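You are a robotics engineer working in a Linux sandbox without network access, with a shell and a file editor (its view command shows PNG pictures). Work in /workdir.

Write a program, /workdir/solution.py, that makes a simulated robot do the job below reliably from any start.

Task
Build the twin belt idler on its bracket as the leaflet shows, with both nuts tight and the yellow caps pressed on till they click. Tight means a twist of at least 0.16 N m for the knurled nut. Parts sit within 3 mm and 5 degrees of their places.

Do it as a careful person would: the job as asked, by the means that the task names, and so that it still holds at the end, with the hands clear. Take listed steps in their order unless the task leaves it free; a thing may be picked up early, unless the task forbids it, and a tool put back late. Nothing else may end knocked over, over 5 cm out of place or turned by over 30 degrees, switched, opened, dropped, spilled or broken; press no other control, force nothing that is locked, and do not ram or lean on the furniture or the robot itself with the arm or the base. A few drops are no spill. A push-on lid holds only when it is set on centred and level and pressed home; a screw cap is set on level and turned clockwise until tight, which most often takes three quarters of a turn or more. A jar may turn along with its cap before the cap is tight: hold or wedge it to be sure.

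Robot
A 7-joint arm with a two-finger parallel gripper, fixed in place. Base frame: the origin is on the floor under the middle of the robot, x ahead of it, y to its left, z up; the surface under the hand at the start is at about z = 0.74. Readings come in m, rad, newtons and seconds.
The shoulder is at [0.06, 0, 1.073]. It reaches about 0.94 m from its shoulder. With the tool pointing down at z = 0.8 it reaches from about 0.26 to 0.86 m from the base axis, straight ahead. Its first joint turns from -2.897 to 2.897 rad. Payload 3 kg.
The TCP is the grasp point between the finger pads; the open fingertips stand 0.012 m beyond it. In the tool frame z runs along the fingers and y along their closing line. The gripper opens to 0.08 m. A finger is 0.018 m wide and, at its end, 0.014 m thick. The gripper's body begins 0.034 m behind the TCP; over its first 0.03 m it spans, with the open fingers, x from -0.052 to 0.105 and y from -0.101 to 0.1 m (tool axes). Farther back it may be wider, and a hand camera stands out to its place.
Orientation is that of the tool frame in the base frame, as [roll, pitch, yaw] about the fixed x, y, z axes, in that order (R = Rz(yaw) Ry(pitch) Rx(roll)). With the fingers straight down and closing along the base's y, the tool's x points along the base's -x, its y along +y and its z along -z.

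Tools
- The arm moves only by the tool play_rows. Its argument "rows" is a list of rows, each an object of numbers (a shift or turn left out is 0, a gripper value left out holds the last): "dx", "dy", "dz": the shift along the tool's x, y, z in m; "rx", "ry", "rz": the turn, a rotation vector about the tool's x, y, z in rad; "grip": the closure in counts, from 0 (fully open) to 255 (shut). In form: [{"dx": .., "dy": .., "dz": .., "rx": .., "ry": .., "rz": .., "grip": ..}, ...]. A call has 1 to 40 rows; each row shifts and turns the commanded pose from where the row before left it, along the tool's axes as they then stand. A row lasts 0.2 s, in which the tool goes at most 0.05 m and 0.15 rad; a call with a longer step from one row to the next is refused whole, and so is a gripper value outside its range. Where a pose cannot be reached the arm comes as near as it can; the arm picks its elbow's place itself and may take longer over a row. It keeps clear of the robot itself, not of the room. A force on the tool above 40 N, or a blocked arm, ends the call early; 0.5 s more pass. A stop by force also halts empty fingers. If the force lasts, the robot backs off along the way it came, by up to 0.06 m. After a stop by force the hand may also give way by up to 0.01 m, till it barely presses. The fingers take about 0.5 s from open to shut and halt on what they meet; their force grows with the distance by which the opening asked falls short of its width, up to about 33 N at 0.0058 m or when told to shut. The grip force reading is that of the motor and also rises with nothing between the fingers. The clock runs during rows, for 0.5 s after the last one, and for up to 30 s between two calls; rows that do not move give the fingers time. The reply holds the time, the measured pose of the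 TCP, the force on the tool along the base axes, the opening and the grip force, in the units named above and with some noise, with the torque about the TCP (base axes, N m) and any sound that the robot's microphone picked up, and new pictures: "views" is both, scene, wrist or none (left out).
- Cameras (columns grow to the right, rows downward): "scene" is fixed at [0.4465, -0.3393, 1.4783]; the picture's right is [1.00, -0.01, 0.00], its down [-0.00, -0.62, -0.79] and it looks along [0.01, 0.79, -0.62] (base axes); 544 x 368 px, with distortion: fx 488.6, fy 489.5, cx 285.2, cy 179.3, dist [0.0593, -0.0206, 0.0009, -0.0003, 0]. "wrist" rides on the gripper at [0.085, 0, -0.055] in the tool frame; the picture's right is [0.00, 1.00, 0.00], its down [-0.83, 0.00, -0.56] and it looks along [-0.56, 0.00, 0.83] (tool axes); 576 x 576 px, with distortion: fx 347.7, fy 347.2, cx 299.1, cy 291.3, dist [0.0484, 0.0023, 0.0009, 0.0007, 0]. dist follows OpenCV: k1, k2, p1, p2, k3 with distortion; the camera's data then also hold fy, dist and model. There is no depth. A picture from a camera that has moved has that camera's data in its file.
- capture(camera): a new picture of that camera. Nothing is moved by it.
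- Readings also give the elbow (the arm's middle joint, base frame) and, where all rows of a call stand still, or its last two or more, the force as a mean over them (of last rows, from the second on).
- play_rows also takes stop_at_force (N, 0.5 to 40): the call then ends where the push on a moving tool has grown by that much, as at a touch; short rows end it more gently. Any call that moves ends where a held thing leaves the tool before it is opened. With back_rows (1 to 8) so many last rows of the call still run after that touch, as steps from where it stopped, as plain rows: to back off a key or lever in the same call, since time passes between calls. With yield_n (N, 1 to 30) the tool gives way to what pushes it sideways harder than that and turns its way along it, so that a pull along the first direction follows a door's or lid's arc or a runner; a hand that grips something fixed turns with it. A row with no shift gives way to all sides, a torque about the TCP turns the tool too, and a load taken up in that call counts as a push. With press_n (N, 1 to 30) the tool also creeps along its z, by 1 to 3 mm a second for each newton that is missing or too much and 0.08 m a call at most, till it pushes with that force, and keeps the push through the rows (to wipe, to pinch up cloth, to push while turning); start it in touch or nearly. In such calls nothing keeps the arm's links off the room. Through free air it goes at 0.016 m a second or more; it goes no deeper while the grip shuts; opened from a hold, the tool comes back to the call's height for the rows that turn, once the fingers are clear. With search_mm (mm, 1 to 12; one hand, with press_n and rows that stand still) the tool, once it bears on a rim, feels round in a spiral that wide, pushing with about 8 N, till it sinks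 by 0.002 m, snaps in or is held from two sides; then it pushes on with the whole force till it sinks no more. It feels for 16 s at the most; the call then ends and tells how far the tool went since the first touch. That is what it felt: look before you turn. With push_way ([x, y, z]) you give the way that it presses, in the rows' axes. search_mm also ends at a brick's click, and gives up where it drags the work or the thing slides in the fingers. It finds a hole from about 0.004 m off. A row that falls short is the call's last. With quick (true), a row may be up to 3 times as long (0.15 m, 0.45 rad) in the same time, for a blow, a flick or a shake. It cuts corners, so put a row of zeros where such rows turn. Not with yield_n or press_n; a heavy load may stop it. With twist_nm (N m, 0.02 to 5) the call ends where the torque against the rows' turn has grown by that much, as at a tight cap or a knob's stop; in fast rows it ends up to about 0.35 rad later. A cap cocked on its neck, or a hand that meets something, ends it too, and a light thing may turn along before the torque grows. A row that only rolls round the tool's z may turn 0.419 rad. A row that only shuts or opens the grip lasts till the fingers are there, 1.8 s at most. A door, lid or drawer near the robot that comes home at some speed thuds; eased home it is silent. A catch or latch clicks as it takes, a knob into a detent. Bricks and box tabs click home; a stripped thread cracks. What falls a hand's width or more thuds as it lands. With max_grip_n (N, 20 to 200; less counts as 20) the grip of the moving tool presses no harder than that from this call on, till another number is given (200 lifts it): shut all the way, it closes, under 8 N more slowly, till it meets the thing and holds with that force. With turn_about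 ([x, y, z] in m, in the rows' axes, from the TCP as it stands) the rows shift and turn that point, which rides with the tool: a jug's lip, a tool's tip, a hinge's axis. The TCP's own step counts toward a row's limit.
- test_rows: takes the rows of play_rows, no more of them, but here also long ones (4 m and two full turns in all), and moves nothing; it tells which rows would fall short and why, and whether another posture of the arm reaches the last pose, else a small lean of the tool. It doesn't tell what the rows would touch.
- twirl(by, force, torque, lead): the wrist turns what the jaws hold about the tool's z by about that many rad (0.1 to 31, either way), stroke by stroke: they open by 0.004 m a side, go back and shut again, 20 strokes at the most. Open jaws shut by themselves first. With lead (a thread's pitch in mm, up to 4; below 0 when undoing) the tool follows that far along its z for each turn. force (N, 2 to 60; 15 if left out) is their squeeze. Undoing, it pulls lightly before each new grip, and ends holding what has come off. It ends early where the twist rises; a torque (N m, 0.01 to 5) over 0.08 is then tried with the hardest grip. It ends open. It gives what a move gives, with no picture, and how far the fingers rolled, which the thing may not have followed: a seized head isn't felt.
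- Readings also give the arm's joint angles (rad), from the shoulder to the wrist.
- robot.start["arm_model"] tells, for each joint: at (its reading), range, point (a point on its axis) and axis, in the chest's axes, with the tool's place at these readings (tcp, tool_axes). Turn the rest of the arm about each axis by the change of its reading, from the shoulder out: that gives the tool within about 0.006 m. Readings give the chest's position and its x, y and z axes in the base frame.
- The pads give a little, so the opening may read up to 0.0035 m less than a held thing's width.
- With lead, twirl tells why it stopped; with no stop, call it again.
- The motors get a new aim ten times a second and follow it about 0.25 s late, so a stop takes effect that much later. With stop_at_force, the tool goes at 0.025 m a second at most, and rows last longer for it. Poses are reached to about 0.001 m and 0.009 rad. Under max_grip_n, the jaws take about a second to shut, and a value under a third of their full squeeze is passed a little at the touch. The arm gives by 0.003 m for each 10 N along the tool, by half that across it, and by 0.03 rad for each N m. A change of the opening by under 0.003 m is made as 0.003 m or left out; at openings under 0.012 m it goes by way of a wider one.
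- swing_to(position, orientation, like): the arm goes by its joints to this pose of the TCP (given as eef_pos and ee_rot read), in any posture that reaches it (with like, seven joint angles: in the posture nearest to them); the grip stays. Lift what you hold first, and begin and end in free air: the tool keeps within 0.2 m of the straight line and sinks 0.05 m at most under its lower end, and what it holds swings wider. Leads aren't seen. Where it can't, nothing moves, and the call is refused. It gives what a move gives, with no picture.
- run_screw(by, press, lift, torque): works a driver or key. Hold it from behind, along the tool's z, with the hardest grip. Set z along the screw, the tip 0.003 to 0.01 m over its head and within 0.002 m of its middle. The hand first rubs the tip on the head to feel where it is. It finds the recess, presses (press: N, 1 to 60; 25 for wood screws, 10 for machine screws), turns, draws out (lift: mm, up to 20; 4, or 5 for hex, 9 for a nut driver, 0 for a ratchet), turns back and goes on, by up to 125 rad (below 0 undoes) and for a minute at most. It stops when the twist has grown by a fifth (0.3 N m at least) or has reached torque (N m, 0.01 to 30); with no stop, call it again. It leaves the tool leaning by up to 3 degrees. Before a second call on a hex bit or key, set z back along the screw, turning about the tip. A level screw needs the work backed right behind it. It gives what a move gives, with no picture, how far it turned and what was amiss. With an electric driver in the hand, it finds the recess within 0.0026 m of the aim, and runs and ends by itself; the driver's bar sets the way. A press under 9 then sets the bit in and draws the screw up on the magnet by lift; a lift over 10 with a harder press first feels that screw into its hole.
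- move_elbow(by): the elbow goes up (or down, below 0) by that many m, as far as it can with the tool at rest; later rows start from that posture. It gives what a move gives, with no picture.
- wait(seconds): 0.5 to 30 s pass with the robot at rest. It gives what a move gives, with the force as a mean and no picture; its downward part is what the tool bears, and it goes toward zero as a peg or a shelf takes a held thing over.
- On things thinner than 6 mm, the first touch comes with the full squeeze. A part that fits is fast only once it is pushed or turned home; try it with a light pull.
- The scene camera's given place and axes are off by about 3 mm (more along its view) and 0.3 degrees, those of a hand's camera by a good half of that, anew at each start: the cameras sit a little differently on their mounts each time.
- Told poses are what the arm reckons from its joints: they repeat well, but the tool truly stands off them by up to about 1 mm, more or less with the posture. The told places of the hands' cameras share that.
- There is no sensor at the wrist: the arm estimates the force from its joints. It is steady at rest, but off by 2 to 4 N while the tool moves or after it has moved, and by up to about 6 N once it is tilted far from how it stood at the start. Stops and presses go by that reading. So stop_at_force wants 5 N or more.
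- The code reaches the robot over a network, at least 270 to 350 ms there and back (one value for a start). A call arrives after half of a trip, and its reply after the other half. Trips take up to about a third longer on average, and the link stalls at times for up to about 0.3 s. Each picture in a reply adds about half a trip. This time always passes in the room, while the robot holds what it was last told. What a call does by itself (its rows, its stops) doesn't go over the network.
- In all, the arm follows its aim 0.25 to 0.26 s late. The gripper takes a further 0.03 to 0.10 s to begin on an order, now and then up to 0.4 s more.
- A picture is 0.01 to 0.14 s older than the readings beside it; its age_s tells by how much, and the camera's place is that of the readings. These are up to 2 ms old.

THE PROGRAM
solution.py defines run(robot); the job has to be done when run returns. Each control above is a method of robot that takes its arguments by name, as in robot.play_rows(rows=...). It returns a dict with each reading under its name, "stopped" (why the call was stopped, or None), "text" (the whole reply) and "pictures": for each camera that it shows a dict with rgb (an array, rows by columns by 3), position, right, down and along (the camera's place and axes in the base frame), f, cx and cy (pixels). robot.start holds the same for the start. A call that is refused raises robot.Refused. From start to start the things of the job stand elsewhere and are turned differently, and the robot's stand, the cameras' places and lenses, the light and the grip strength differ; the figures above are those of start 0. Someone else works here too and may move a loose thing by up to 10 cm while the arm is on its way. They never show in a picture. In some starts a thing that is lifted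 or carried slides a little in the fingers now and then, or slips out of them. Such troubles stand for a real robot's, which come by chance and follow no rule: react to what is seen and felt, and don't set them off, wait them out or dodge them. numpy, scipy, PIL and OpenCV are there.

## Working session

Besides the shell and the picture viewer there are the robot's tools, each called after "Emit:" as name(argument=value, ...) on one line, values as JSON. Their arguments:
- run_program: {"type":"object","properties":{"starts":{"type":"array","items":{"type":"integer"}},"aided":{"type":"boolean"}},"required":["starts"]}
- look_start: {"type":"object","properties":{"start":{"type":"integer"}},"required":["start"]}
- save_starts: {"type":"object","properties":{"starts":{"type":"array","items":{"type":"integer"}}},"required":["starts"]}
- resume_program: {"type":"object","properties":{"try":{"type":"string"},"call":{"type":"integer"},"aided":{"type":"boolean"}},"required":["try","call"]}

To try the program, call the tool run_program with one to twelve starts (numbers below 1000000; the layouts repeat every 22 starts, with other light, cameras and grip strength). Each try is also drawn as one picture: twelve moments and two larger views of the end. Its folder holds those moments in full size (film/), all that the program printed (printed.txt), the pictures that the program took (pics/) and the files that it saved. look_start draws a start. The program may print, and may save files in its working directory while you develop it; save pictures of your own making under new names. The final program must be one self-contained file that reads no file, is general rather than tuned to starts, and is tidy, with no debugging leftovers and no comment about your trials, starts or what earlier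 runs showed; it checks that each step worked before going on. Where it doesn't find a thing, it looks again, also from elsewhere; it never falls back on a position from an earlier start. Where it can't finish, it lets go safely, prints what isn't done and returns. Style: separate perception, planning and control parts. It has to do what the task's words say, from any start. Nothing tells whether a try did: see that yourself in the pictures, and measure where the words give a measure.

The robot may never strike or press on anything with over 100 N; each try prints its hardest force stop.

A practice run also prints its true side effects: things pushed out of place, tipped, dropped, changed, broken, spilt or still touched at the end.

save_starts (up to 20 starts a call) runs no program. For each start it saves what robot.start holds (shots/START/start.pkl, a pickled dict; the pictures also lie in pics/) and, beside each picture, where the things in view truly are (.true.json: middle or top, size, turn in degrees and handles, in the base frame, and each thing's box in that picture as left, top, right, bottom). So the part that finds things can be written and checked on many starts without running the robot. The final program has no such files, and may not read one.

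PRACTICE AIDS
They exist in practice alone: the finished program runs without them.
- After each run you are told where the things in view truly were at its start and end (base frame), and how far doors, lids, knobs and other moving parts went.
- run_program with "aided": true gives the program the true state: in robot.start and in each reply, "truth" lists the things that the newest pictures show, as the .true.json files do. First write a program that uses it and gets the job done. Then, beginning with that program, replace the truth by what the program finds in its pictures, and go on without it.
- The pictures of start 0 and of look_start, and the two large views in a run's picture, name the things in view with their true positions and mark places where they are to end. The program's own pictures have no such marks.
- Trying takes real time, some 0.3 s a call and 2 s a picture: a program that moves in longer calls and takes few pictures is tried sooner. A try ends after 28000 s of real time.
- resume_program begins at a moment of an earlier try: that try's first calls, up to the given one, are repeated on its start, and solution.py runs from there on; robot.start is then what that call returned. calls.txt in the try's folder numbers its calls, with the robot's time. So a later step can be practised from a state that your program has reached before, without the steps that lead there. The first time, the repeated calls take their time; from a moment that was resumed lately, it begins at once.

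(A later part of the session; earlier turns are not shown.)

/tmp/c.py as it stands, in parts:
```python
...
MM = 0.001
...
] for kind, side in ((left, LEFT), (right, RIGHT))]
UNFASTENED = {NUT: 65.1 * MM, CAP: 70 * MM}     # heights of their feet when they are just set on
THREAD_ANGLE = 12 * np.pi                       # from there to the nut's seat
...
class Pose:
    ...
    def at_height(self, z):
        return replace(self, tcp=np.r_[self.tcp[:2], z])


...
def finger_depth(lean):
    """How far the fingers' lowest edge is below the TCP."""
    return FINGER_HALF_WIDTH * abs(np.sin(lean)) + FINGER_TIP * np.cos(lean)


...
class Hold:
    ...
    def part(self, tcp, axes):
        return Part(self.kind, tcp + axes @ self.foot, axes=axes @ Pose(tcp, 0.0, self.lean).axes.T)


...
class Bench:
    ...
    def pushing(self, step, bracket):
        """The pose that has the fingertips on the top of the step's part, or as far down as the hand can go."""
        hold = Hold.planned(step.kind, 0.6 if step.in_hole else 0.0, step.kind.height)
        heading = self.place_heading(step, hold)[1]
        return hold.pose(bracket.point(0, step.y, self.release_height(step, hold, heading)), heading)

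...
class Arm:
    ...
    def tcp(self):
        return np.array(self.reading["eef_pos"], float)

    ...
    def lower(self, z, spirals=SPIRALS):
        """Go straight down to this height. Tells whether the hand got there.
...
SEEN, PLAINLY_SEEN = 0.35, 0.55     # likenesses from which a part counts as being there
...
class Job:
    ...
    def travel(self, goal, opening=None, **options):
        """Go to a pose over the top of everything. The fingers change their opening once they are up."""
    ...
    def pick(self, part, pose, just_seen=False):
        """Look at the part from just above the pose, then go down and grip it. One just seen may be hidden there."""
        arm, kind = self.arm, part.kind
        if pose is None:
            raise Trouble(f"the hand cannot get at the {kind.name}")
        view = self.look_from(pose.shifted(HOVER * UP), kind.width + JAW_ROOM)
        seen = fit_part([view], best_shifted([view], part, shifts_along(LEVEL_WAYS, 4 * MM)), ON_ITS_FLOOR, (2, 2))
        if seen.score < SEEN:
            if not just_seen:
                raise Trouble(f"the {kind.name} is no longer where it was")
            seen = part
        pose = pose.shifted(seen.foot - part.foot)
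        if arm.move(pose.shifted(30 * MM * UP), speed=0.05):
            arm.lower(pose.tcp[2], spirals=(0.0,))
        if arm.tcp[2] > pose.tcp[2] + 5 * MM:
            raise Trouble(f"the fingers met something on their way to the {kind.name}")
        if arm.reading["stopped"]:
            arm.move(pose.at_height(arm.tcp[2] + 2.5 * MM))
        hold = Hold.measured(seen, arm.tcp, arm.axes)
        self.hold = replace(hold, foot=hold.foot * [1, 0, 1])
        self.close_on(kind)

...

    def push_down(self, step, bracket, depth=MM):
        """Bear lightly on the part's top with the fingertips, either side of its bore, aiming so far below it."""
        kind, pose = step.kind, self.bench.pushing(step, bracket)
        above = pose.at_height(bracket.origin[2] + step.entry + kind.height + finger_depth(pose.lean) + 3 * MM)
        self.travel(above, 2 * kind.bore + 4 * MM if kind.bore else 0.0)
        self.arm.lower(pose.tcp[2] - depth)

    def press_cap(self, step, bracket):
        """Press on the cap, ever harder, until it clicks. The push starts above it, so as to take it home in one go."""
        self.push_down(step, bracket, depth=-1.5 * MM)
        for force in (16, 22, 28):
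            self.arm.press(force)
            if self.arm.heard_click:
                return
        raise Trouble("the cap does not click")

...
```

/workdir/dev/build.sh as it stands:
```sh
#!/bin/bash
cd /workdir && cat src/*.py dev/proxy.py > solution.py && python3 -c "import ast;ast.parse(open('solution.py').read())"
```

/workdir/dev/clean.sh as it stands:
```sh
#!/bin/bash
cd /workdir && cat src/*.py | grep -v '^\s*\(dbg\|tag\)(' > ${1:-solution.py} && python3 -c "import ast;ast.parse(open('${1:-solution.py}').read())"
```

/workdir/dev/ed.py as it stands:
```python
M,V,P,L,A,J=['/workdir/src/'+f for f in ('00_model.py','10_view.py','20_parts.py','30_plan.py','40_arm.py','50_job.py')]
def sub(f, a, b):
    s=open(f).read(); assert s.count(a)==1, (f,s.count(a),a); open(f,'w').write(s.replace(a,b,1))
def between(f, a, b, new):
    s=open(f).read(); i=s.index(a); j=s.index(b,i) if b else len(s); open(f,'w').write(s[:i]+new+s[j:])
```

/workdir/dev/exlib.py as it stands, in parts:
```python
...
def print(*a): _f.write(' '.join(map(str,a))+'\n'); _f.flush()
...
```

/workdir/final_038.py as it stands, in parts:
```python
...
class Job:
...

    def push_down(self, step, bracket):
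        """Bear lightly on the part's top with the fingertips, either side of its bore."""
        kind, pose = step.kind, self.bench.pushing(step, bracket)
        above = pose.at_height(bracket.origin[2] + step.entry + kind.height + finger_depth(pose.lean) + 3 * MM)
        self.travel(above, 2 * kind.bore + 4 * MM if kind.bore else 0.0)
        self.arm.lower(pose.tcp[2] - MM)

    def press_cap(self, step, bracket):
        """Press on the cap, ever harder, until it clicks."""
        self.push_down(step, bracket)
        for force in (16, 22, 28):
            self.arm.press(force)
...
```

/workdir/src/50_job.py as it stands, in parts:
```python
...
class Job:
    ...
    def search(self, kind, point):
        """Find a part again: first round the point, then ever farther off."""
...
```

```bash
cd /workdir && grep -B9 -A14 'missed the cap' runs/046_start521/log.txt | cut -c1-210; for s in 520 379; do echo == $s; grep -B5 -A22 'TROUBLE' runs/046_start$s/log.txt | grep -v '^refit\|^lower' | cut -c1-210; done
```

```text
  #284 t742/1300 4 {'views': 'wrist'} [0.4581, 0.5894, 0.8854] F [0.8, 1.4, -2.6] T -0.17 q7 0.134 w 0.0 19.3 
SEAT left cap [-0.3424  0.0101  1.0911] 0.84
TAKE right cap [0.6742 0.2174 0.7481]
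  #285 t746/1304 15 {'views': 'wrist'} [0.6742, 0.2177, 0.8138] F [1.6, -0.2, -1.2] T -0.01 q7 0.052 w 0.03 0.0 
hover [-2.1088 -3.2006  0.0027] 0.38
  #286 t748/1305 5  [0.6724, 0.2141, 0.7944] F [1.7, 0.1, 1.1] T 0.04 q7 0.052 w 0.03 0.1 
  #287 t751/1307 9 {'stop_at_force': 8} [0.6724, 0.2144, 0.7647] F [1.6, 0.2, 1.1] T 0.0 q7 0.056 w 0.03 0.0 
lower -0.4 []
  #288 t752/1309 2 {'views': 'wrist', 'max_grip_n': 24} [0.6724, 0.2144, 0.7647] F [1.8, 0.1, 0.6] T -0.03 q7 0.063 w 0.0 20.0 
TROUBLE the fingers missed the cap
  #289 t754/1310 2  [0.6723, 0.2144, 0.7647] F [1.8, 0.1, 0.6] T -0.02 q7 0.063 w 0.03 0.0 
  #290 t755/1311 5  [0.672, 0.2139, 0.8678] F [1.4, 0.5, -0.5] T -0.05 q7 0.042 w 0.03 0.1 
  #291 t757/1313 6 {'views': 'wrist'} [0.6065, 0.1285, 0.9398] F [1.9, 1.5, -2.0] T -0.05 q7 -0.086 w 0.0798 0.0 
  #292 t759/1315 4 {'views': 'wrist'} [0.6045, 0.191, 0.8995] F [2.7, -0.1, 0.3] T 0.03 q7 0.042 w 0.0798 0.1 
  #293 t761/1317 4 {'views': 'wrist'} [0.5675, 0.2408, 0.9393] F [3.7, 1.0, -1.0] T 0.03 q7 0.147 w 0.0798 0.1 
ROUND cap [0.6723 0.2144 0.7399] (array([0.7088, 0.2322, 0.7555]), 'tilt 0.00 score 0.86')
TAKE right cap [0.7088 0.2322 0.7479]
  #294 t773/1332 8 {'views': 'wrist'} [0.7091, 0.2322, 0.8148] F [1.7, 1.6, -1.1] T 0.01 q7 0.068 w 0.0306 0.0 
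hover [ 0.4492  0.0373 -0.034 ] 0.82
  #295 t775/1334 5  [0.7096, 0.2322, 0.7955] F [2.1, 1.3, -0.2] T 0.03 q7 0.065 w 0.0306 0.1 
  #296 t778/1335 9 {'stop_at_force': 8} [0.7093, 0.2322, 0.7644] F [1.7, 1.1, 0.4] T 0.0 q7 0.068 w 0.0306 0.1 
lower -0.4 []
  #297 t779/1337 2 {'views': 'wrist', 'max_grip_n': 24} [0.7093, 0.2322, 0.7645] F [1.8, 1.0, 0.4] T 0.01 q7 0.068 w 0.0172 25.8 
hold cap d [-0.8677  0.3987 -0.3447] score 0.67 px 3.3
== 520
  #120 t316/365 9 {'stop_at_force': 8} [0.7244, 0.3208, 0.7809] F [-1.9, 0.4, -1.5] T 0.15 q7 -0.098 w 0.0679 0.0 
  #121 t317/369 2 {'views': 'wrist'} [0.7238, 0.3204, 0.781] F [-2.0, -0.6, -1.3] T 0.02 q7 -0.099 w 0.0556 21.2 
hold ribbed pulley d [-0.2601 -0.1353 -0.2555] score 0.68 px 1.5
  #122 t319/372 14 {'views': 'wrist'} [0.7235, 0.3211, 0.8832] F [0.4, -2.6, -3.0] T 0.14 q7 -0.087 w 0.0 14.9 ['stopped in row 3: the held thing left the tool; the commanded pose is now the measured one']
TROUBLE the ribbed pulley slipped out of the fingers
  #123 t321/373 2  [0.7236, 0.3212, 0.8834] F [1.0, -1.9, -2.1] T 0.06 q7 -0.086 w 0.0681 0.1 
  #124 t323/375 6 {'views': 'wrist'} [0.6688, 0.2282, 0.9399] F [-0.8, 0.7, -0.5] T 0.05 q7 -0.169 w 0.0801 0.0 
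  #125 t324/377 4 {'views': 'wrist'} [0.6584, 0.2898, 0.9001] F [2.3, -1.7, -0.3] T 0.29 q7 -0.079 w 0.0801 0.0 
  #126 t326/379 4 {'views': 'wrist'} [0.6168, 0.3363, 0.9407] F [0.0, 0.5, 1.2] T 0.1 q7 0.031 w 0.0801 0.0 
ROUND ribbed pulley [0.7236 0.3212 0.7403] (array([0.7238, 0.3194, 0.7641]), 'tilt 0.02 score 0.82')
TAKE right ribbed pulley [0.7238 0.3194 0.7483]
  #127 t353/417 7 {'views': 'wrist'} [0.7239, 0.3193, 0.831] F [1.0, -0.8, -1.0] T 0.15 q7 -0.089 w 0.0681 0.0 
hover [-0.7034 -0.0791  0.1495] 0.79
  #128 t355/419 4  [0.7233, 0.3197, 0.8115] F [-0.6, 0.4, -0.5] T 0.25 q7 -0.089 w 0.0681 0.0 
  #129 t358/420 9 {'stop_at_force': 8} [0.7233, 0.3189, 0.7811] F [0.7, -1.4, 0.2] T 0.17 q7 -0.089 w 0.0681 0.0 
  #130 t359/423 2 {'views': 'wrist'} [0.7233, 0.319, 0.7812] F [0.4, -0.9, 0.2] T 0.19 q7 -0.087 w 0.0556 21.0 
hold ribbed pulley d [-0.3499 -0.2713 -0.1352] score 0.68 px 1.6
  #131 t363/429 14 {'views': 'wrist'} [0.5186, 0.5286, 0.8834] F [1.3, -0.3, -3.2] T 0.06 q7 -0.023 w 0.0556 20.9 
hold ribbed pulley d [-0.1656 -0.3414  0.4486] score 0.71 px 1.8
  #132 t365/431 4  [0.5189, 0.5283, 0.8765] F [0.0, 0.1, -2.3] T 0.13 q7 -0.024 w 0.0556 20.6 
  #133 t369/439 17 {'stop_at_force': 8} [0.5191, 0.5286, 0.8063] F [0.7, -0.1, -2.9] T 0.13 q7 -0.023 w 0.0556 20.8 
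INSERT right ribbed pulley 0 wind 3.14 release 11.0 reached 11.1 [0.1626 0.3748 0.0905]
  #134 t370/442 2  [0.5189, 0.5286, 0.8052] F [0.5, -0.3, 0.5] T 0.13 q7 -0.023 w 0.0676 0.1 
  #135 t372/444 6 {'views': 'wrist'} [0.5193, 0.5283, 0.8683] F [1.4, 1.0, -0.1] T 0.1 q7 -0.019 w 0.0676 0.1 
== 379
  #123 t349/410 9 {'stop_at_force': 8} [0.6949, -0.2665, 0.7813] F [0.7, -0.6, 0.0] T 0.18 q7 0.014 w 0.0675 0.1 
  #124 t350/413 2 {'views': 'wrist'} [0.6948, -0.2667, 0.7814] F [0.1, 0.6, 0.2] T 0.14 q7 0.012 w 0.0555 36.4 
hold ribbed pulley d [-0.1068  0.3186  0.0735] score 0.69 px 1.2
  #125 t352/417 13 {'views': 'wrist'} [0.6972, -0.2524, 0.889] F [1.0, -0.6, -0.2] T 0.04 q7 0.014 w 0.0 27.9 ['stopped in row 4: the held thing left the tool; the commanded pose is now the measured one']
TROUBLE the ribbed pulley slipped out of the fingers
  #126 t354/418 2  [0.6974, -0.2524, 0.889] F [0.8, -0.4, -0.3] T 0.05 q7 0.014 w 0.0678 0.2 
  #127 t356/420 5 {'views': 'wrist'} [0.5911, -0.2748, 0.9407] F [2.1, 0.4, -0.6] T 0.12 q7 -0.098 w 0.0798 0.1 
  #128 t358/422 4 {'views': 'wrist'} [0.6308, -0.2257, 0.9008] F [0.6, 0.4, -1.6] T 0.01 q7 0.012 w 0.0798 0.1 
  #129 t360/425 4 {'views': 'wrist'} [0.6354, -0.1633, 0.9407] F [0.6, 0.0, -1.9] T 0.07 q7 0.115 w 0.0798 0.1 
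ROUND ribbed pulley [ 0.6974 -0.2524  0.7407] (array([ 0.6962, -0.2665,  0.7635]), 'tilt 0.00 score 0.64')
TAKE right ribbed pulley [ 0.6962 -0.2665  0.7487]
  #130 t383/458 7 {'views': 'wrist'} [0.6966, -0.2672, 0.8318] F [0.4, 0.2, -0.9] T 0.06 q7 0.009 w 0.0678 0.1 
hover [ 0.0133  0.186  -0.4711] 0.75
  #131 t385/459 5  [0.6963, -0.2657, 0.8113] F [0.7, -0.4, -0.7] T 0.23 q7 0.005 w 0.0678 0.1 
  #132 t388/461 9 {'stop_at_force': 8} [0.6969, -0.2669, 0.7814] F [0.9, 0.5, 0.3] T 0.15 q7 0.003 w 0.0678 0.0 
  #133 t389/464 2 {'views': 'wrist'} [0.6969, -0.2668, 0.7815] F [1.4, 0.3, 0.3] T 0.14 q7 0.005 w 0.0555 36.3 
hold ribbed pulley d [-0.7398  0.1251 -0.0835] score 0.69 px 2.1
  #134 t393/471 13 {'views': 'wrist'} [0.7403, 0.0088, 0.8835] F [0.7, -0.7, -4.2] T 0.13 q7 0.079 w 0.0555 35.4 
hold ribbed pulley d [ 0.4367 -0.1175  3.0554] score 0.78 px 7.8
SLID
  #135 t395/473 3  [0.7408, 0.0088, 0.8799] F [0.7, 0.2, -5.3] T 0.15 q7 0.08 w 0.0555 35.5 
  #136 t399/478 16 {'stop_at_force': 8} [0.7409, 0.009, 0.8096] F [1.0, -1.4, -3.9] T 0.05 q7 0.091 w 0.0555 35.8 
INSERT right ribbed pulley 0 wind 3.14 release 11.0 reached 10.6 [ 0.1463  0.2817 -0.3833]
  #137 t400/480 2  [0.7409, 0.009, 0.8097] F [0.9, 0.1, -1.2] T 0.01 q7 0.091 w 0.0687 0.1 
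```

```bash
cd /workdir && python3 - <<'E'
import glob,re,numpy as np,collections
S=collections.defaultdict(list); Fs=[]
for f in sorted(glob.glob('runs/046*/log.txt')+glob.glob('runs/03[679]*/log.txt')):
    L=open(f).read().split('\n')
    for i,l in enumerate(L):
        if l.startswith('hover'):
            prev=[x for x in L[:i] if x.startswith(('TAKE','RESCUE'))][-1]
            if not prev.startswith('TAKE'): continue
            nxt=[x for x in L[i:i+12] if x.startswith(('hold','TROUBLE'))][:1]
            name=' '.join(prev.split('[')[0].split()[2:]); s=float(l.split()[-1]); d=np.linalg.norm(np.array(re.search(r'\[(.*?)\]',l)[1].split(),float))
            if nxt and nxt[0].startswith('hold'): S[name].append((s,d))
            else: Fs.append((s,round(d,1),name,f[5:17]))
for k,v in S.items(): v=np.array(v); print(k,len(v),np.sort(v[:,0])[:5],np.median(v[:,0]),np.sort(v[:,1])[-3:].round(1))
print(sorted(Fs))
E
```

```text
rubber mount 65 [0.79 0.79 0.8  0.8  0.82] 0.85 [1.2 1.2 2.4]
liner 65 [0.74 0.75 0.76 0.76 0.77] 0.82 [1.4 1.5 1.6]
spacer 67 [0.78 0.81 0.81 0.82 0.82] 0.85 [1. 1. 1.]
bearing 126 [0.7  0.71 0.71 0.71 0.72] 0.77 [1.1 1.1 2.3]
tube 62 [0.5  0.52 0.53 0.56 0.59] 0.67 [0.7 0.9 2.9]
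plain pulley 28 [0.62 0.64 0.64 0.65 0.65] 0.705 [1.1 1.2 1.3]
ribbed pulley 34 [0.74 0.74 0.75 0.75 0.75] 0.775 [1.4 1.5 1.5]
shield 61 [0.62 0.62 0.62 0.62 0.62] 0.69 [1.  1.1 1.1]
nut 63 [0.65 0.66 0.66 0.66 0.66] 0.72 [0.9 1.  1.4]
cap 62 [0.79 0.82 0.82 0.82 0.82] 0.845 [0.8 0.8 2.4]
[(0.0, np.float64(3.7), 'spacer', '037_start402'), (0.0, np.float64(3.9), 'cap', '037_start404'), (0.0, np.float64(4.1), 'spacer', '037_start413'), (0.0, np.float64(4.6), 'rubber mount', '036_start221'), (0.0, np.float64(4.6), 'rubber mount', '046_start514'), (0.0, np.float64(4.7), 'rubber mount', '046_start517'), (0.0, np.float64(4.8), 'rubber mount', '046_start515'), (0.15, np.float64(2.3), 'shield', '036_start376'), (0.23, np.float64(2.9), 'cap', '037_start404'), (0.24, np.float64(4.7), 'tube', '046_start512'), (0.38, np.float64(3.8), 'cap', '046_start521'), (0.41, np.float64(0.9), 'cap', '037_start404'), (0.46, np.float64(1.7), 'cap', '037_start404'), (0.85, np.float64(2.5), 'rubber mount', '036_start214'), (0.89, np.float64(0.5), 'rubber mount', '036_start388')]
```

```bash
cd /workdir/dev && cat > edit_tmp.py <<'E'
from ed import *
between(J,'''    def push_down(self''','''        for force in (16, 22, 28):''','''    def push_down(self, step, bracket):
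        """Bear lightly on the part's top with the fingertips, either side of its bore."""
        kind, pose = step.kind, self.bench.pushing(step, bracket)
        above = pose.at_height(bracket.origin[2] + step.entry + kind.height + finger_depth(pose.lean) + 3 * MM)
        self.travel(above, 2 * kind.bore + 4 * MM if kind.bore else 0.0)
        self.arm.lower(pose.tcp[2] - MM)

    def press_cap(self, step, bracket):
        """Press on the cap, ever harder, until it clicks."""
        self.push_down(step, bracket)
''')
sub(M,'CAP: 70 * MM}     #','CAP: 70.5 * MM}   #')
sub(J,'''        if seen.score < SEEN:
            if not just_seen:''','''        if seen.score < (SEEN if np.linalg.norm(seen.foot - part.foot) < 1.5 * MM else PLAINLY_SEEN):
            if not just_seen:''')
E
python3 edit_tmp.py; cd ..; dev/clean.sh /tmp/c.py; awk 'length>120{print FILENAME": "FNR": "length}' /tmp/c.py; diff /tmp/c.py final_038.py; dev/build.sh
```

```text
196c196
<     (SHIELD, SHIELD, STUD_Y, 44, 76), (NUT, NUT, STUD_Y, 54.5, 76), (CAP, CAP, STUD_Y, 67, 76),
---
>     (SHIELD, SHIELD, STUD_Y, 44, 76), (NUT, NUT, STUD_Y, 54.5, 76), (CAP, CAP, STUD_Y, 66.5, 76),
198c198
< UNFASTENED = {NUT: 65.1 * MM, CAP: 70.5 * MM}   # heights of their feet when they are just set on
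---
> UNFASTENED = {NUT: 65.1 * MM, CAP: 70 * MM}     # heights of their feet when they are just set on
1565c1565
<         if seen.score < (SEEN if np.linalg.norm(seen.foot - part.foot) < 1.5 * MM else PLAINLY_SEEN):
---
>         if seen.score < SEEN:
```

Emit:
run_program(starts=[523,524,525,526,527,528,529,530,531,532,536,537])

```text
start 523: the program ran to its end; ended at 869 s after 310 calls; force stops 0; side effects: none; picture: runs/048_start523/film.png
truly, at the start (base frame, m): spacer ring middle [0.117, 0.704, 0.753], turned -24.0 degrees; ball bearing middle [0.142, 0.78, 0.753], turned -24.0 degrees; ball bearing middle [0.255, 0.729, 0.753], turned -24.0 degrees; distance tube middle [0.226, 0.655, 0.755], turned -24.0 degrees; plain pulley middle [0.691, 0.44, 0.764], turned -45.0 degrees; dust shield middle [0.633, 0.382, 0.753], turned -45.0 degrees; rubber mount middle [0.219, 0.833, 0.758], turned -24.0 degrees; mount liner middle [0.819, 0.328, 0.761], turned -45.0 degrees; spacer ring middle [0.171, 0.679, 0.753], turned -24.0 degrees; ball bearing middle [0.199, 0.755, 0.753], turned -24.0 degrees; ball bearing middle [0.312, 0.704, 0.753], turned -24.0 degrees; distance tube middle [0.276, 0.632, 0.755], turned -24.0 degrees; ribbed pulley middle [0.754, 0.376, 0.764], turned -45.0 degrees; dust shield middle [0.693, 0.322, 0.753], turned -45.0 degrees; rubber mount middle [0.301, 0.796, 0.758], turned -24.0 degrees; mount liner middle [0.777, 0.286, 0.761], turned -45.0 degrees
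truly, at the end (base frame, m): plain pulley middle [0.459, 0.588, 0.789], turned -24.0 degrees; dust shield middle [0.518, 0.528, 0.811], turned -30.0 degrees; rubber mount middle [0.422, 0.625, 0.76], turned -83.0 degrees; mount liner middle [0.422, 0.625, 0.766], turned -38.0 degrees; ribbed pulley middle [0.518, 0.528, 0.789], turned -25.0 degrees; dust shield middle [0.459, 0.588, 0.811], turned -16.0 degrees; rubber mount middle [0.554, 0.492, 0.76], turned -34.0 degrees; mount liner middle [0.554, 0.492, 0.766], turned -11.0 degrees; knurled nut middle [0.518, 0.528, 0.823], turned -31.0 degrees; thread cap middle [0.518, 0.528, 0.836], turned -18.0 degrees; knurled nut middle [0.459, 0.588, 0.823], turned -17.0 degrees; thread cap middle [0.459, 0.588, 0.836], turned -8.0 degrees; idler bracket middle [0.488, 0.558, 0.793], turned -45.0 degrees; idler leaflet middle [0.59, 0.799, 0.873], turned -46.0 degrees; pulley parts board middle [0.692, 0.328, 0.75], turned -45.0 degrees; bearing parts board middle [0.225, 0.737, 0.744], turned -24.0 degrees
right rubber mount: the fingers missed the rubber mount
The idler is built: both nuts are tight and both caps have clicked.

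start 524: the program ran to its end; ended at 919 s after 314 calls; force stops 0; side effects: none; picture: runs/048_start524/film.png
truly, at the start (base frame, m): spacer ring middle [0.089, 0.785, 0.753], turned -65.0 degrees; ball bearing middle [0.158, 0.826, 0.753], turned -65.0 degrees; ball bearing middle [0.21, 0.713, 0.753], turned -65.0 degrees; distance tube middle [0.139, 0.676, 0.755], turned -65.0 degrees; plain pulley middle [0.699, 0.379, 0.764], turned -67.0 degrees; dust shield middle [0.624, 0.346, 0.753], turned -67.0 degrees; rubber mount middle [0.251, 0.816, 0.758], turned -65.0 degrees; mount liner middle [0.778, 0.228, 0.761], turned -67.0 degrees; spacer ring middle [0.114, 0.731, 0.753], turned -65.0 degrees; ball bearing middle [0.184, 0.77, 0.753], turned -65.0 degrees; ball bearing middle [0.236, 0.657, 0.753], turned -65.0 degrees; distance tube middle [0.162, 0.626, 0.755], turned -65.0 degrees; ribbed pulley middle [0.735, 0.297, 0.764], turned -67.0 degrees; dust shield middle [0.658, 0.268, 0.753], turned -67.0 degrees; rubber mount middle [0.289, 0.734, 0.758], turned -65.0 degrees; mount liner middle [0.723, 0.204, 0.761], turned -67.0 degrees
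truly, at the end (base frame, m): plain pulley middle [0.458, 0.588, 0.789], turned -41.0 degrees; dust shield middle [0.458, 0.588, 0.811], turned -42.0 degrees; rubber mount middle [0.422, 0.625, 0.76], turned -116.0 degrees; mount liner middle [0.422, 0.625, 0.766], turned -53.0 degrees; ribbed pulley middle [0.517, 0.529, 0.789], turned -41.0 degrees; dust shield middle [0.517, 0.529, 0.811], turned -43.0 degrees; rubber mount middle [0.553, 0.492, 0.76], turned -80.0 degrees; mount liner middle [0.553, 0.492, 0.766], turned -28.0 degrees; knurled nut middle [0.458, 0.589, 0.823], turned -44.0 degrees; thread cap middle [0.517, 0.529, 0.836], turned -39.0 degrees; knurled nut middle [0.517, 0.529, 0.823], turned -45.0 degrees; thread cap middle [0.458, 0.589, 0.836], turned -26.0 degrees; idler bracket middle [0.488, 0.559, 0.793], turned -45.0 degrees; idler leaflet middle [0.635, 0.781, 0.873], turned -42.0 degrees; pulley parts board middle [0.659, 0.275, 0.75], turned -67.0 degrees; bearing parts board middle [0.192, 0.739, 0.744], turned -65.0 degrees
right rubber mount: the rubber mount is no longer where it was
left spacer: the spacer slipped out of the fingers
right tube: the tube slipped out of the fingers
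The idler is built: both nuts are tight and both caps have clicked.

start 525: the program ran to its end; ended at 691 s after 276 calls; force stops 0; side effects: none; picture: runs/048_start525/film.png
truly, at the start (base frame, m): spacer ring middle [0.105, 0.665, 0.753], turned -18.0 degrees; ball bearing middle [0.122, 0.744, 0.753], turned -18.0 degrees; ball bearing middle [0.24, 0.706, 0.753], turned -18.0 degrees; distance tube middle [0.219, 0.628, 0.755], turned -18.0 degrees; plain pulley middle [0.649, 0.427, 0.764], turned -48.0 degrees; dust shield middle [0.588, 0.373, 0.753], turned -48.0 degrees; rubber mount middle [0.192, 0.805, 0.758], turned -18.0 degrees; mount liner middle [0.772, 0.309, 0.761], turned -48.0 degrees; spacer ring middle [0.162, 0.647, 0.753], turned -18.0 degrees; ball bearing middle [0.181, 0.725, 0.753], turned -18.0 degrees; ball bearing middle [0.299, 0.687, 0.753], turned -18.0 degrees; distance tube middle [0.271, 0.611, 0.755], turned -18.0 degrees; ribbed pulley middle [0.709, 0.36, 0.764], turned -48.0 degrees; dust shield middle [0.645, 0.309, 0.753], turned -48.0 degrees; rubber mount middle [0.278, 0.777, 0.758], turned -18.0 degrees; mount liner middle [0.727, 0.269, 0.761], turned -48.0 degrees
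truly, at the end (base frame, m): plain pulley middle [0.458, 0.589, 0.789], turned -28.0 degrees; dust shield middle [0.518, 0.529, 0.811], turned -34.0 degrees; rubber mount middle [0.422, 0.625, 0.76], turned -71.0 degrees; mount liner middle [0.422, 0.625, 0.766], turned -41.0 degrees; ribbed pulley middle [0.517, 0.529, 0.789], turned -28.0 degrees; dust shield middle [0.458, 0.588, 0.811], turned -20.0 degrees; rubber mount middle [0.554, 0.492, 0.76], turned -34.0 degrees; mount liner middle [0.554, 0.492, 0.766], turned -13.0 degrees; knurled nut middle [0.518, 0.529, 0.823], turned -35.0 degrees; thread cap middle [0.518, 0.529, 0.836], turned -23.0 degrees; knurled nut middle [0.459, 0.588, 0.823], turned -22.0 degrees; thread cap middle [0.459, 0.588, 0.836], turned -11.0 degrees; idler bracket middle [0.488, 0.559, 0.793], turned -45.0 degrees; idler leaflet middle [0.694, 0.646, 0.873], turned -46.0 degrees; pulley parts board middle [0.645, 0.316, 0.75], turned -48.0 degrees; bearing parts board middle [0.209, 0.71, 0.744], turned -18.0 degrees
The idler is built: both nuts are tight and both caps have clicked.

start 526: the program ran to its end; ended at 712 s after 282 calls; force stops 0; side effects: none; picture: runs/048_start526/film.png
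truly, at the start (base frame, m): spacer ring middle [0.124, 0.684, 0.753], turned -28.0 degrees; ball bearing middle [0.154, 0.759, 0.753], turned -28.0 degrees; ball bearing middle [0.264, 0.7, 0.753], turned -28.0 degrees; distance tube middle [0.23, 0.628, 0.755], turned -28.0 degrees; plain pulley middle [0.708, 0.391, 0.764], turned -59.0 degrees; dust shield middle [0.638, 0.349, 0.753], turned -59.0 degrees; rubber mount middle [0.235, 0.807, 0.758], turned -28.0 degrees; mount liner middle [0.806, 0.251, 0.761], turned -59.0 degrees; spacer ring middle [0.177, 0.656, 0.753], turned -28.0 degrees; ball bearing middle [0.209, 0.73, 0.753], turned -28.0 degrees; ball bearing middle [0.318, 0.671, 0.753], turned -28.0 degrees; distance tube middle [0.278, 0.602, 0.755], turned -28.0 degrees; ribbed pulley middle [0.754, 0.314, 0.764], turned -59.0 degrees; dust shield middle [0.681, 0.276, 0.753], turned -59.0 degrees; rubber mount middle [0.314, 0.764, 0.758], turned -28.0 degrees; mount liner middle [0.754, 0.22, 0.761], turned -59.0 degrees
truly, at the end (base frame, m): plain pulley middle [0.458, 0.588, 0.789], turned -34.0 degrees; dust shield middle [0.517, 0.529, 0.811], turned -41.0 degrees; rubber mount middle [0.421, 0.626, 0.76], turned -73.0 degrees; mount liner middle [0.421, 0.626, 0.766], turned -48.0 degrees; ribbed pulley middle [0.517, 0.529, 0.789], turned -34.0 degrees; dust shield middle [0.458, 0.589, 0.811], turned -27.0 degrees; rubber mount middle [0.554, 0.492, 0.76], turned -37.0 degrees; mount liner middle [0.553, 0.492, 0.766], turned -19.0 degrees; knurled nut middle [0.517, 0.529, 0.823], turned -39.0 degrees; thread cap middle [0.517, 0.529, 0.836], turned -30.0 degrees; knurled nut middle [0.458, 0.589, 0.823], turned -29.0 degrees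; thread cap middle [0.458, 0.589, 0.836], turned -19.0 degrees; idler bracket middle [0.488, 0.559, 0.793], turned -45.0 degrees; idler leaflet middle [0.632, 0.755, 0.873], turned -55.0 degrees; pulley parts board middle [0.682, 0.282, 0.75], turned -59.0 degrees; bearing parts board middle [0.234, 0.711, 0.744], turned -28.0 degrees
The idler is built: both nuts are tight and both caps have clicked.

start 527: the program ran to its end; ended at 767 s after 296 calls; force stops 0; side effects: none; picture: runs/048_start527/film.png
truly, at the start (base frame, m): spacer ring middle [0.061, 0.699, 0.753], turned -46.0 degrees; ball bearing middle [0.113, 0.761, 0.753], turned -46.0 degrees; ball bearing middle [0.199, 0.672, 0.753], turned -46.0 degrees; distance tube middle [0.144, 0.613, 0.755], turned -46.0 degrees; plain pulley middle [0.73, 0.437, 0.764], turned -43.0 degrees; dust shield middle [0.674, 0.376, 0.753], turned -43.0 degrees; rubber mount middle [0.204, 0.782, 0.758], turned -46.0 degrees; mount liner middle [0.863, 0.33, 0.761], turned -43.0 degrees; spacer ring middle [0.102, 0.656, 0.753], turned -46.0 degrees; ball bearing middle [0.156, 0.716, 0.753], turned -46.0 degrees; ball bearing middle [0.242, 0.627, 0.753], turned -46.0 degrees; distance tube middle [0.182, 0.574, 0.755], turned -46.0 degrees; ribbed pulley middle [0.796, 0.376, 0.764], turned -43.0 degrees; dust shield middle [0.736, 0.319, 0.753], turned -43.0 degrees; rubber mount middle [0.266, 0.717, 0.758], turned -46.0 degrees; mount liner middle [0.822, 0.286, 0.761], turned -43.0 degrees
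truly, at the end (base frame, m): plain pulley middle [0.459, 0.589, 0.789], turned -20.0 degrees; dust shield middle [0.517, 0.529, 0.811], turned -26.0 degrees; rubber mount middle [0.422, 0.625, 0.76], turned -101.0 degrees; mount liner middle [0.421, 0.625, 0.766], turned -35.0 degrees; ribbed pulley middle [0.518, 0.529, 0.789], turned -21.0 degrees; dust shield middle [0.458, 0.588, 0.811], turned -12.0 degrees; rubber mount middle [0.554, 0.492, 0.76], turned -58.0 degrees; mount liner middle [0.554, 0.492, 0.766], turned -7.0 degrees; knurled nut middle [0.517, 0.529, 0.823], turned -24.0 degrees; thread cap middle [0.517, 0.529, 0.836], turned -14.0 degrees; knurled nut middle [0.458, 0.589, 0.823], turned -13.0 degrees; thread cap middle [0.458, 0.589, 0.836], turned -4.0 degrees; idler bracket middle [0.488, 0.559, 0.793], turned -45.0 degrees; idler leaflet middle [0.568, 0.751, 0.873], turned -53.0 degrees; pulley parts board middle [0.736, 0.325, 0.75], turned -43.0 degrees; bearing parts board middle [0.174, 0.69, 0.744], turned -46.0 degrees
The idler is built: both nuts are tight and both caps have clicked.

start 528: the program ran to its end; ended at 721 s after 280 calls; force stops 0; side effects: none; picture: runs/048_start528/film.png
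truly, at the start (base frame, m): spacer ring middle [0.086, 0.781, 0.753], turned -63.0 degrees; ball bearing middle [0.154, 0.824, 0.753], turned -63.0 degrees; ball bearing middle [0.209, 0.713, 0.753], turned -63.0 degrees; distance tube middle [0.139, 0.674, 0.755], turned -63.0 degrees; plain pulley middle [0.732, 0.394, 0.764], turned -69.0 degrees; dust shield middle [0.655, 0.364, 0.753], turned -69.0 degrees; rubber mount middle [0.247, 0.817, 0.758], turned -63.0 degrees; mount liner middle [0.805, 0.24, 0.761], turned -69.0 degrees; spacer ring middle [0.113, 0.727, 0.753], turned -63.0 degrees; ball bearing middle [0.181, 0.769, 0.753], turned -63.0 degrees; ball bearing middle [0.237, 0.658, 0.753], turned -63.0 degrees; distance tube middle [0.164, 0.625, 0.755], turned -63.0 degrees; ribbed pulley middle [0.765, 0.31, 0.764], turned -69.0 degrees; dust shield middle [0.686, 0.284, 0.753], turned -69.0 degrees; rubber mount middle [0.287, 0.736, 0.758], turned -63.0 degrees; mount liner middle [0.749, 0.218, 0.761], turned -69.0 degrees
truly, at the end (base frame, m): spacer ring middle [0.459, 0.588, 0.767], turned -96.0 degrees; plain pulley middle [0.459, 0.588, 0.789], turned -44.0 degrees; dust shield middle [0.459, 0.588, 0.811], turned -44.0 degrees; rubber mount middle [0.422, 0.625, 0.76], turned -115.0 degrees; mount liner middle [0.422, 0.625, 0.766], turned -55.0 degrees; spacer ring middle [0.518, 0.529, 0.767], turned -101.0 degrees; ribbed pulley middle [0.518, 0.529, 0.789], turned -43.0 degrees; dust shield middle [0.518, 0.529, 0.811], turned -44.0 degrees; rubber mount middle [0.554, 0.492, 0.76], turned -74.0 degrees; mount liner middle [0.554, 0.492, 0.766], turned -29.0 degrees; knurled nut middle [0.459, 0.588, 0.823], turned -47.0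 degrees; thread cap middle [0.518, 0.528, 0.836], turned -42.0 degrees; knurled nut middle [0.518, 0.528, 0.823], turned -48.0 degrees; thread cap middle [0.459, 0.588, 0.836], turned -30.0 degrees; idler bracket middle [0.488, 0.558, 0.793], turned -45.0 degrees; idler leaflet middle [0.624, 0.783, 0.873], turned -48.0 degrees
The idler is built: both nuts are tight and both caps have clicked.

start 529: the program ran to its end; ended at 913 s after 323 calls; force stops 0; side effects: none; picture: runs/048_start529/film.png
truly, at the start (base frame, m): spacer ring middle [0.103, 0.747, 0.753], turned -44.0 degrees; ball bearing middle [0.153, 0.81, 0.753], turned -44.0 degrees; ball bearing middle [0.242, 0.725, 0.753], turned -44.0 degrees; distance tube middle [0.19, 0.664, 0.755], turned -44.0 degrees; plain pulley middle [0.646, 0.423, 0.764], turned -46.0 degrees; dust shield middle [0.586, 0.366, 0.753], turned -46.0 degrees; rubber mount middle [0.243, 0.835, 0.758], turned -44.0 degrees; mount liner middle [0.772, 0.308, 0.761], turned -46.0 degrees; spacer ring middle [0.147, 0.706, 0.753], turned -44.0 degrees; ball bearing middle [0.198, 0.768, 0.753], turned -44.0 degrees; ball bearing middle [0.287, 0.682, 0.753], turned -44.0 degrees; distance tube middle [0.23, 0.626, 0.755], turned -44.0 degrees; ribbed pulley middle [0.708, 0.358, 0.764], turned -46.0 degrees; dust shield middle [0.645, 0.305, 0.753], turned -46.0 degrees; rubber mount middle [0.308, 0.773, 0.758], turned -44.0 degrees; mount liner middle [0.728, 0.267, 0.761], turned -46.0 degrees
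truly, at the end (base frame, m): plain pulley middle [0.458, 0.589, 0.789], turned -27.0 degrees; dust shield middle [0.517, 0.529, 0.811], turned -34.0 degrees; rubber mount middle [0.421, 0.625, 0.76], turned -96.0 degrees; mount liner middle [0.553, 0.493, 0.766], turned -46.0 degrees; ribbed pulley middle [0.517, 0.529, 0.789], turned -26.0 degrees; dust shield middle [0.458, 0.589, 0.811], turned -19.0 degrees; rubber mount middle [0.554, 0.492, 0.76], turned -51.0 degrees; mount liner middle [0.421, 0.625, 0.766], turned -36.0 degrees; knurled nut middle [0.517, 0.529, 0.823], turned -33.0 degrees; thread cap middle [0.517, 0.529, 0.836], turned -20.0 degrees; knurled nut middle [0.458, 0.589, 0.823], turned -131.0 degrees; thread cap middle [0.458, 0.589, 0.836], turned -8.0 degrees; idler bracket middle [0.487, 0.559, 0.793], turned -45.0 degrees; idler leaflet middle [0.726, 0.604, 0.873], turned -39.0 degrees; pulley parts board middle [0.644, 0.311, 0.75], turned -46.0 degrees; bearing parts board middle [0.216, 0.743, 0.744], turned -44.0 degrees
left liner: the liner slipped out of the fingers
left spacer: the spacer slipped out of the fingers
left nut: the nut slipped out of the fingers
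The idler is built: both nuts are tight and both caps have clicked.

start 530: the program ran to its end; ended at 726 s after 290 calls; force stops 0; side effects: none; picture: runs/048_start530/film.png
truly, at the start (base frame, m): spacer ring middle [0.116, 0.685, 0.753], turned -13.0 degrees; ball bearing middle [0.126, 0.764, 0.753], turned -13.0 degrees; ball bearing middle [0.247, 0.737, 0.753], turned -13.0 degrees; distance tube middle [0.233, 0.658, 0.755], turned -13.0 degrees; plain pulley middle [0.724, 0.422, 0.764], turned -64.0 degrees; dust shield middle [0.651, 0.386, 0.753], turned -64.0 degrees; rubber mount middle [0.19, 0.832, 0.758], turned -13.0 degrees; mount liner middle [0.809, 0.274, 0.761], turned -64.0 degrees; spacer ring middle [0.174, 0.671, 0.753], turned -13.0 degrees; ball bearing middle [0.186, 0.751, 0.753], turned -13.0 degrees; ball bearing middle [0.307, 0.723, 0.753], turned -13.0 degrees; distance tube middle [0.286, 0.646, 0.755], turned -13.0 degrees; ribbed pulley middle [0.764, 0.341, 0.764], turned -64.0 degrees; dust shield middle [0.688, 0.31, 0.753], turned -64.0 degrees; rubber mount middle [0.278, 0.812, 0.758], turned -13.0 degrees; mount liner middle [0.755, 0.248, 0.761], turned -64.0 degrees
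truly, at the end (base frame, m): plain pulley middle [0.459, 0.588, 0.789], turned -41.0 degrees; dust shield middle [0.459, 0.588, 0.811], turned -41.0 degrees; rubber mount middle [0.422, 0.625, 0.76], turned -69.0 degrees; mount liner middle [0.421, 0.625, 0.766], turned -55.0 degrees; ribbed pulley middle [0.518, 0.529, 0.789], turned -41.0 degrees; dust shield middle [0.518, 0.529, 0.811], turned -40.0 degrees; rubber mount middle [0.554, 0.492, 0.76], turned -25.0 degrees; mount liner middle [0.554, 0.492, 0.766], turned -28.0 degrees; knurled nut middle [0.458, 0.588, 0.823], turned -43.0 degrees; thread cap middle [0.518, 0.529, 0.836], turned -38.0 degrees; knurled nut middle [0.518, 0.529, 0.823], turned -44.0 degrees; thread cap middle [0.458, 0.588, 0.836], turned -26.0 degrees; idler bracket middle [0.488, 0.558, 0.793], turned -45.0 degrees; idler leaflet middle [0.727, 0.666, 0.873], turned -44.0 degrees; pulley parts board middle [0.689, 0.316, 0.75], turned -64.0 degrees; bearing parts board middle [0.215, 0.739, 0.744], turned -13.0 degrees
The idler is built: both nuts are tight and both caps have clicked.

start 531: the program ran to its end; ended at 844 s after 303 calls; force stops 0; side effects: none; picture: runs/048_start531/film.png
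truly, at the start (base frame, m): ball bearing middle [0.167, 0.788, 0.753], turned -43.0 degrees; ball bearing middle [0.257, 0.703, 0.753], turned -43.0 degrees; distance tube middle [0.205, 0.642, 0.755], turned -43.0 degrees; plain pulley middle [0.701, 0.414, 0.764], turned -32.0 degrees; dust shield middle [0.658, 0.344, 0.753], turned -32.0 degrees; rubber mount middle [0.256, 0.813, 0.758], turned -43.0 degrees; mount liner middle [0.852, 0.335, 0.761], turned -32.0 degrees; ball bearing middle [0.212, 0.745, 0.753], turned -43.0 degrees; ball bearing middle [0.302, 0.661, 0.753], turned -43.0 degrees; distance tube middle [0.245, 0.604, 0.755], turned -43.0 degrees; ribbed pulley middle [0.778, 0.367, 0.764], turned -32.0 degrees; dust shield middle [0.731, 0.3, 0.753], turned -32.0 degrees; rubber mount middle [0.322, 0.752, 0.758], turned -43.0 degrees; mount liner middle [0.821, 0.284, 0.761], turned -32.0 degrees; knurled nut middle [0.609, 0.288, 0.754], turned -32.0 degrees; thread cap middle [0.717, 0.221, 0.755], turned -32.0 degrees
truly, at the end (base frame, m): plain pulley middle [0.459, 0.588, 0.789], turned -9.0 degrees; dust shield middle [0.518, 0.529, 0.811], turned -12.0 degrees; rubber mount middle [0.422, 0.625, 0.76], turned -95.0 degrees; mount liner middle [0.422, 0.625, 0.766], turned -23.0 degrees; ribbed pulley middle [0.518, 0.529, 0.789], turned -10.0 degrees; dust shield middle [0.459, 0.588, 0.811], turned 0.0 degrees; rubber mount middle [0.554, 0.492, 0.76], turned -51.0 degrees; mount liner middle [0.554, 0.492, 0.766], turned 9.0 degrees; knurled nut middle [0.518, 0.528, 0.823], turned -10.0 degrees; thread cap middle [0.518, 0.528, 0.836], turned 0.0 degrees; knurled nut middle [0.459, 0.588, 0.823], turned 1.0 degrees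; thread cap middle [0.459, 0.588, 0.836], turned 9.0 degrees; idler bracket middle [0.488, 0.558, 0.793], turned -45.0 degrees; idler leaflet middle [0.675, 0.751, 0.873], turned -46.0 degrees; pulley parts board middle [0.728, 0.306, 0.75], turned -32.0 degrees; bearing parts board middle [0.231, 0.721, 0.744], turned -43.0 degrees
left rubber mount: the rubber mount is no longer where it was
The idler is built: both nuts are tight and both caps have clicked.

start 532: the program ran to its end; ended at 757 s after 290 calls; force stops 0; side effects: none; picture: runs/048_start532/film.png
truly, at the start (base frame, m): spacer ring middle [0.123, 0.761, 0.753], turned -54.0 degrees; ball bearing middle [0.183, 0.814, 0.753], turned -54.0 degrees; ball bearing middle [0.256, 0.713, 0.753], turned -54.0 degrees; distance tube middle [0.193, 0.663, 0.755], turned -54.0 degrees; plain pulley middle [0.703, 0.408, 0.764], turned -68.0 degrees; dust shield middle [0.627, 0.378, 0.753], turned -68.0 degrees; rubber mount middle [0.276, 0.822, 0.758], turned -54.0 degrees; mount liner middle [0.777, 0.254, 0.761], turned -68.0 degrees; spacer ring middle [0.158, 0.712, 0.753], turned -54.0 degrees; ball bearing middle [0.22, 0.764, 0.753], turned -54.0 degrees; ball bearing middle [0.292, 0.663, 0.753], turned -54.0 degrees; distance tube middle [0.225, 0.619, 0.755], turned -54.0 degrees; ribbed pulley middle [0.736, 0.324, 0.764], turned -68.0 degrees; dust shield middle [0.658, 0.298, 0.753], turned -68.0 degrees; rubber mount middle [0.329, 0.748, 0.758], turned -54.0 degrees; mount liner middle [0.721, 0.232, 0.761], turned -68.0 degrees
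truly, at the end (base frame, m): plain pulley middle [0.459, 0.588, 0.789], turned -45.0 degrees; dust shield middle [0.458, 0.589, 0.811], turned -47.0 degrees; rubber mount middle [0.422, 0.625, 0.76], turned -104.0 degrees; mount liner middle [0.422, 0.625, 0.766], turned -57.0 degrees; ribbed pulley middle [0.518, 0.529, 0.789], turned -45.0 degrees; dust shield middle [0.517, 0.529, 0.811], turned -46.0 degrees; rubber mount middle [0.554, 0.492, 0.76], turned -64.0 degrees; mount liner middle [0.554, 0.492, 0.766], turned -32.0 degrees; knurled nut middle [0.458, 0.589, 0.823], turned -49.0 degrees; thread cap middle [0.517, 0.529, 0.836], turned -44.0 degrees; knurled nut middle [0.517, 0.529, 0.823], turned -72.0 degrees; thread cap middle [0.458, 0.589, 0.836], turned -32.0 degrees; idler bracket middle [0.488, 0.559, 0.793], turned -45.0 degrees; idler leaflet middle [0.582, 0.816, 0.873], turned -46.0 degrees; pulley parts board middle [0.66, 0.305, 0.75], turned -68.0 degrees; bearing parts board middle [0.234, 0.735, 0.744], turned -54.0 degrees
The idler is built: both nuts are tight and both caps have clicked.

start 536: the program ran to its end; ended at 829 s after 304 calls; force stops 0; side effects: none; picture: runs/048_start536/film.png
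truly, at the start (base frame, m): spacer ring middle [0.631, 0.476, 0.753], turned -100.0 degrees; ball bearing middle [0.711, 0.47, 0.753], turned -100.0 degrees; ball bearing middle [0.689, 0.348, 0.753], turned -100.0 degrees; distance tube middle [0.609, 0.358, 0.755], turned -100.0 degrees; plain pulley middle [0.809, -0.166, 0.764], turned -83.0 degrees; dust shield middle [0.727, -0.176, 0.753], turned -83.0 degrees; rubber mount middle [0.781, 0.408, 0.758], turned -100.0 degrees; mount liner middle [0.841, -0.334, 0.761], turned -83.0 degrees; spacer ring middle [0.62, 0.417, 0.753], turned -100.0 degrees; ball bearing middle [0.7, 0.409, 0.753], turned -100.0 degrees; ball bearing middle [0.677, 0.287, 0.753], turned -100.0 degrees; distance tube middle [0.599, 0.304, 0.755], turned -100.0 degrees; ribbed pulley middle [0.819, -0.255, 0.764], turned -83.0 degrees; dust shield middle [0.737, -0.26, 0.753], turned -83.0 degrees; rubber mount middle [0.765, 0.32, 0.758], turned -100.0 degrees; mount liner middle [0.781, -0.341, 0.761], turned -83.0 degrees
truly, at the end (base frame, m): plain pulley middle [0.74, 0.093, 0.789], turned -63.0 degrees; dust shield middle [0.74, 0.009, 0.811], turned -68.0 degrees; rubber mount middle [0.74, 0.144, 0.76], turned -143.0 degrees; mount liner middle [0.74, 0.144, 0.766], turned -72.0 degrees; ribbed pulley middle [0.74, 0.009, 0.789], turned -64.0 degrees; dust shield middle [0.74, 0.092, 0.811], turned -54.0 degrees; rubber mount middle [0.74, -0.043, 0.76], turned -109.0 degrees; mount liner middle [0.74, -0.043, 0.766], turned -44.0 degrees; knurled nut middle [0.74, 0.008, 0.823], turned -67.0 degrees; thread cap middle [0.74, 0.008, 0.836], turned -56.0 degrees; knurled nut middle [0.74, 0.092, 0.823], turned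 -57.0 degrees; thread cap middle [0.74, 0.092, 0.836], turned -46.0 degrees; idler bracket middle [0.74, 0.05, 0.793], turned -90.0 degrees; idler leaflet middle [1.01, -0.02, 0.873], turned -88.0 degrees; pulley parts board middle [0.741, -0.255, 0.75], turned -83.0 degrees; bearing parts board middle [0.689, 0.379, 0.744], turned -100.0 degrees
right rubber mount: the rubber mount is no longer where it was
The idler is built: both nuts are tight and both caps have clicked.

start 537: the program ran to its end; ended at 801 s after 293 calls; force stops 0; side effects: none; picture: runs/048_start537/film.png
truly, at the start (base frame, m): spacer ring middle [0.613, 0.454, 0.753], turned -92.0 degrees; ball bearing middle [0.693, 0.46, 0.753], turned -92.0 degrees; ball bearing middle [0.689, 0.336, 0.753], turned -92.0 degrees; distance tube middle [0.609, 0.334, 0.755], turned -92.0 degrees; plain pulley middle [0.777, -0.233, 0.764], turned -109.0 degrees; dust shield middle [0.7, -0.205, 0.753], turned -109.0 degrees; rubber mount middle [0.771, 0.41, 0.758], turned -92.0 degrees; mount liner middle [0.732, -0.397, 0.761], turned -109.0 degrees; spacer ring middle [0.611, 0.394, 0.753], turned -92.0 degrees; ball bearing middle [0.691, 0.398, 0.753], turned -92.0 degrees; ball bearing middle [0.688, 0.274, 0.753], turned -92.0 degrees; distance tube middle [0.608, 0.279, 0.755], turned -92.0 degrees; ribbed pulley middle [0.747, -0.318, 0.764], turned -109.0 degrees; dust shield middle [0.671, -0.285, 0.753], turned -109.0 degrees; rubber mount middle [0.769, 0.32, 0.758], turned -92.0 degrees; mount liner middle [0.675, -0.377, 0.761], turned -109.0 degrees
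truly, at the end (base frame, m): plain pulley middle [0.74, 0.092, 0.789], turned -84.0 degrees; dust shield middle [0.739, 0.008, 0.811], turned -91.0 degrees; rubber mount middle [0.74, 0.144, 0.76], turned -140.0 degrees; mount liner middle [0.74, 0.143, 0.766], turned -90.0 degrees; ribbed pulley middle [0.74, 0.008, 0.789], turned -84.0 degrees; dust shield middle [0.74, 0.092, 0.811], turned -77.0 degrees; rubber mount middle [0.74, -0.044, 0.76], turned -81.0 degrees; mount liner middle [0.74, -0.044, 0.766], turned -65.0 degrees; knurled nut middle [0.74, 0.092, 0.823], turned -86.0 degrees; thread cap middle [0.74, 0.008, 0.836], turned -80.0 degrees; knurled nut middle [0.74, 0.008, 0.823], turned -87.0 degrees; thread cap middle [0.74, 0.092, 0.836], turned -68.0 degrees; idler bracket middle [0.74, 0.05, 0.793], turned -90.0 degrees; idler leaflet middle [0.995, 0.138, 0.873], turned -88.0 degrees; pulley parts board middle [0.677, -0.282, 0.75], turned -109.0 degrees; bearing parts board middle [0.685, 0.367, 0.744], turned -92.0 degrees
right rubber mount: the rubber mount is no longer where it was
The idler is built: both nuts are tight and both caps have clicked.
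```

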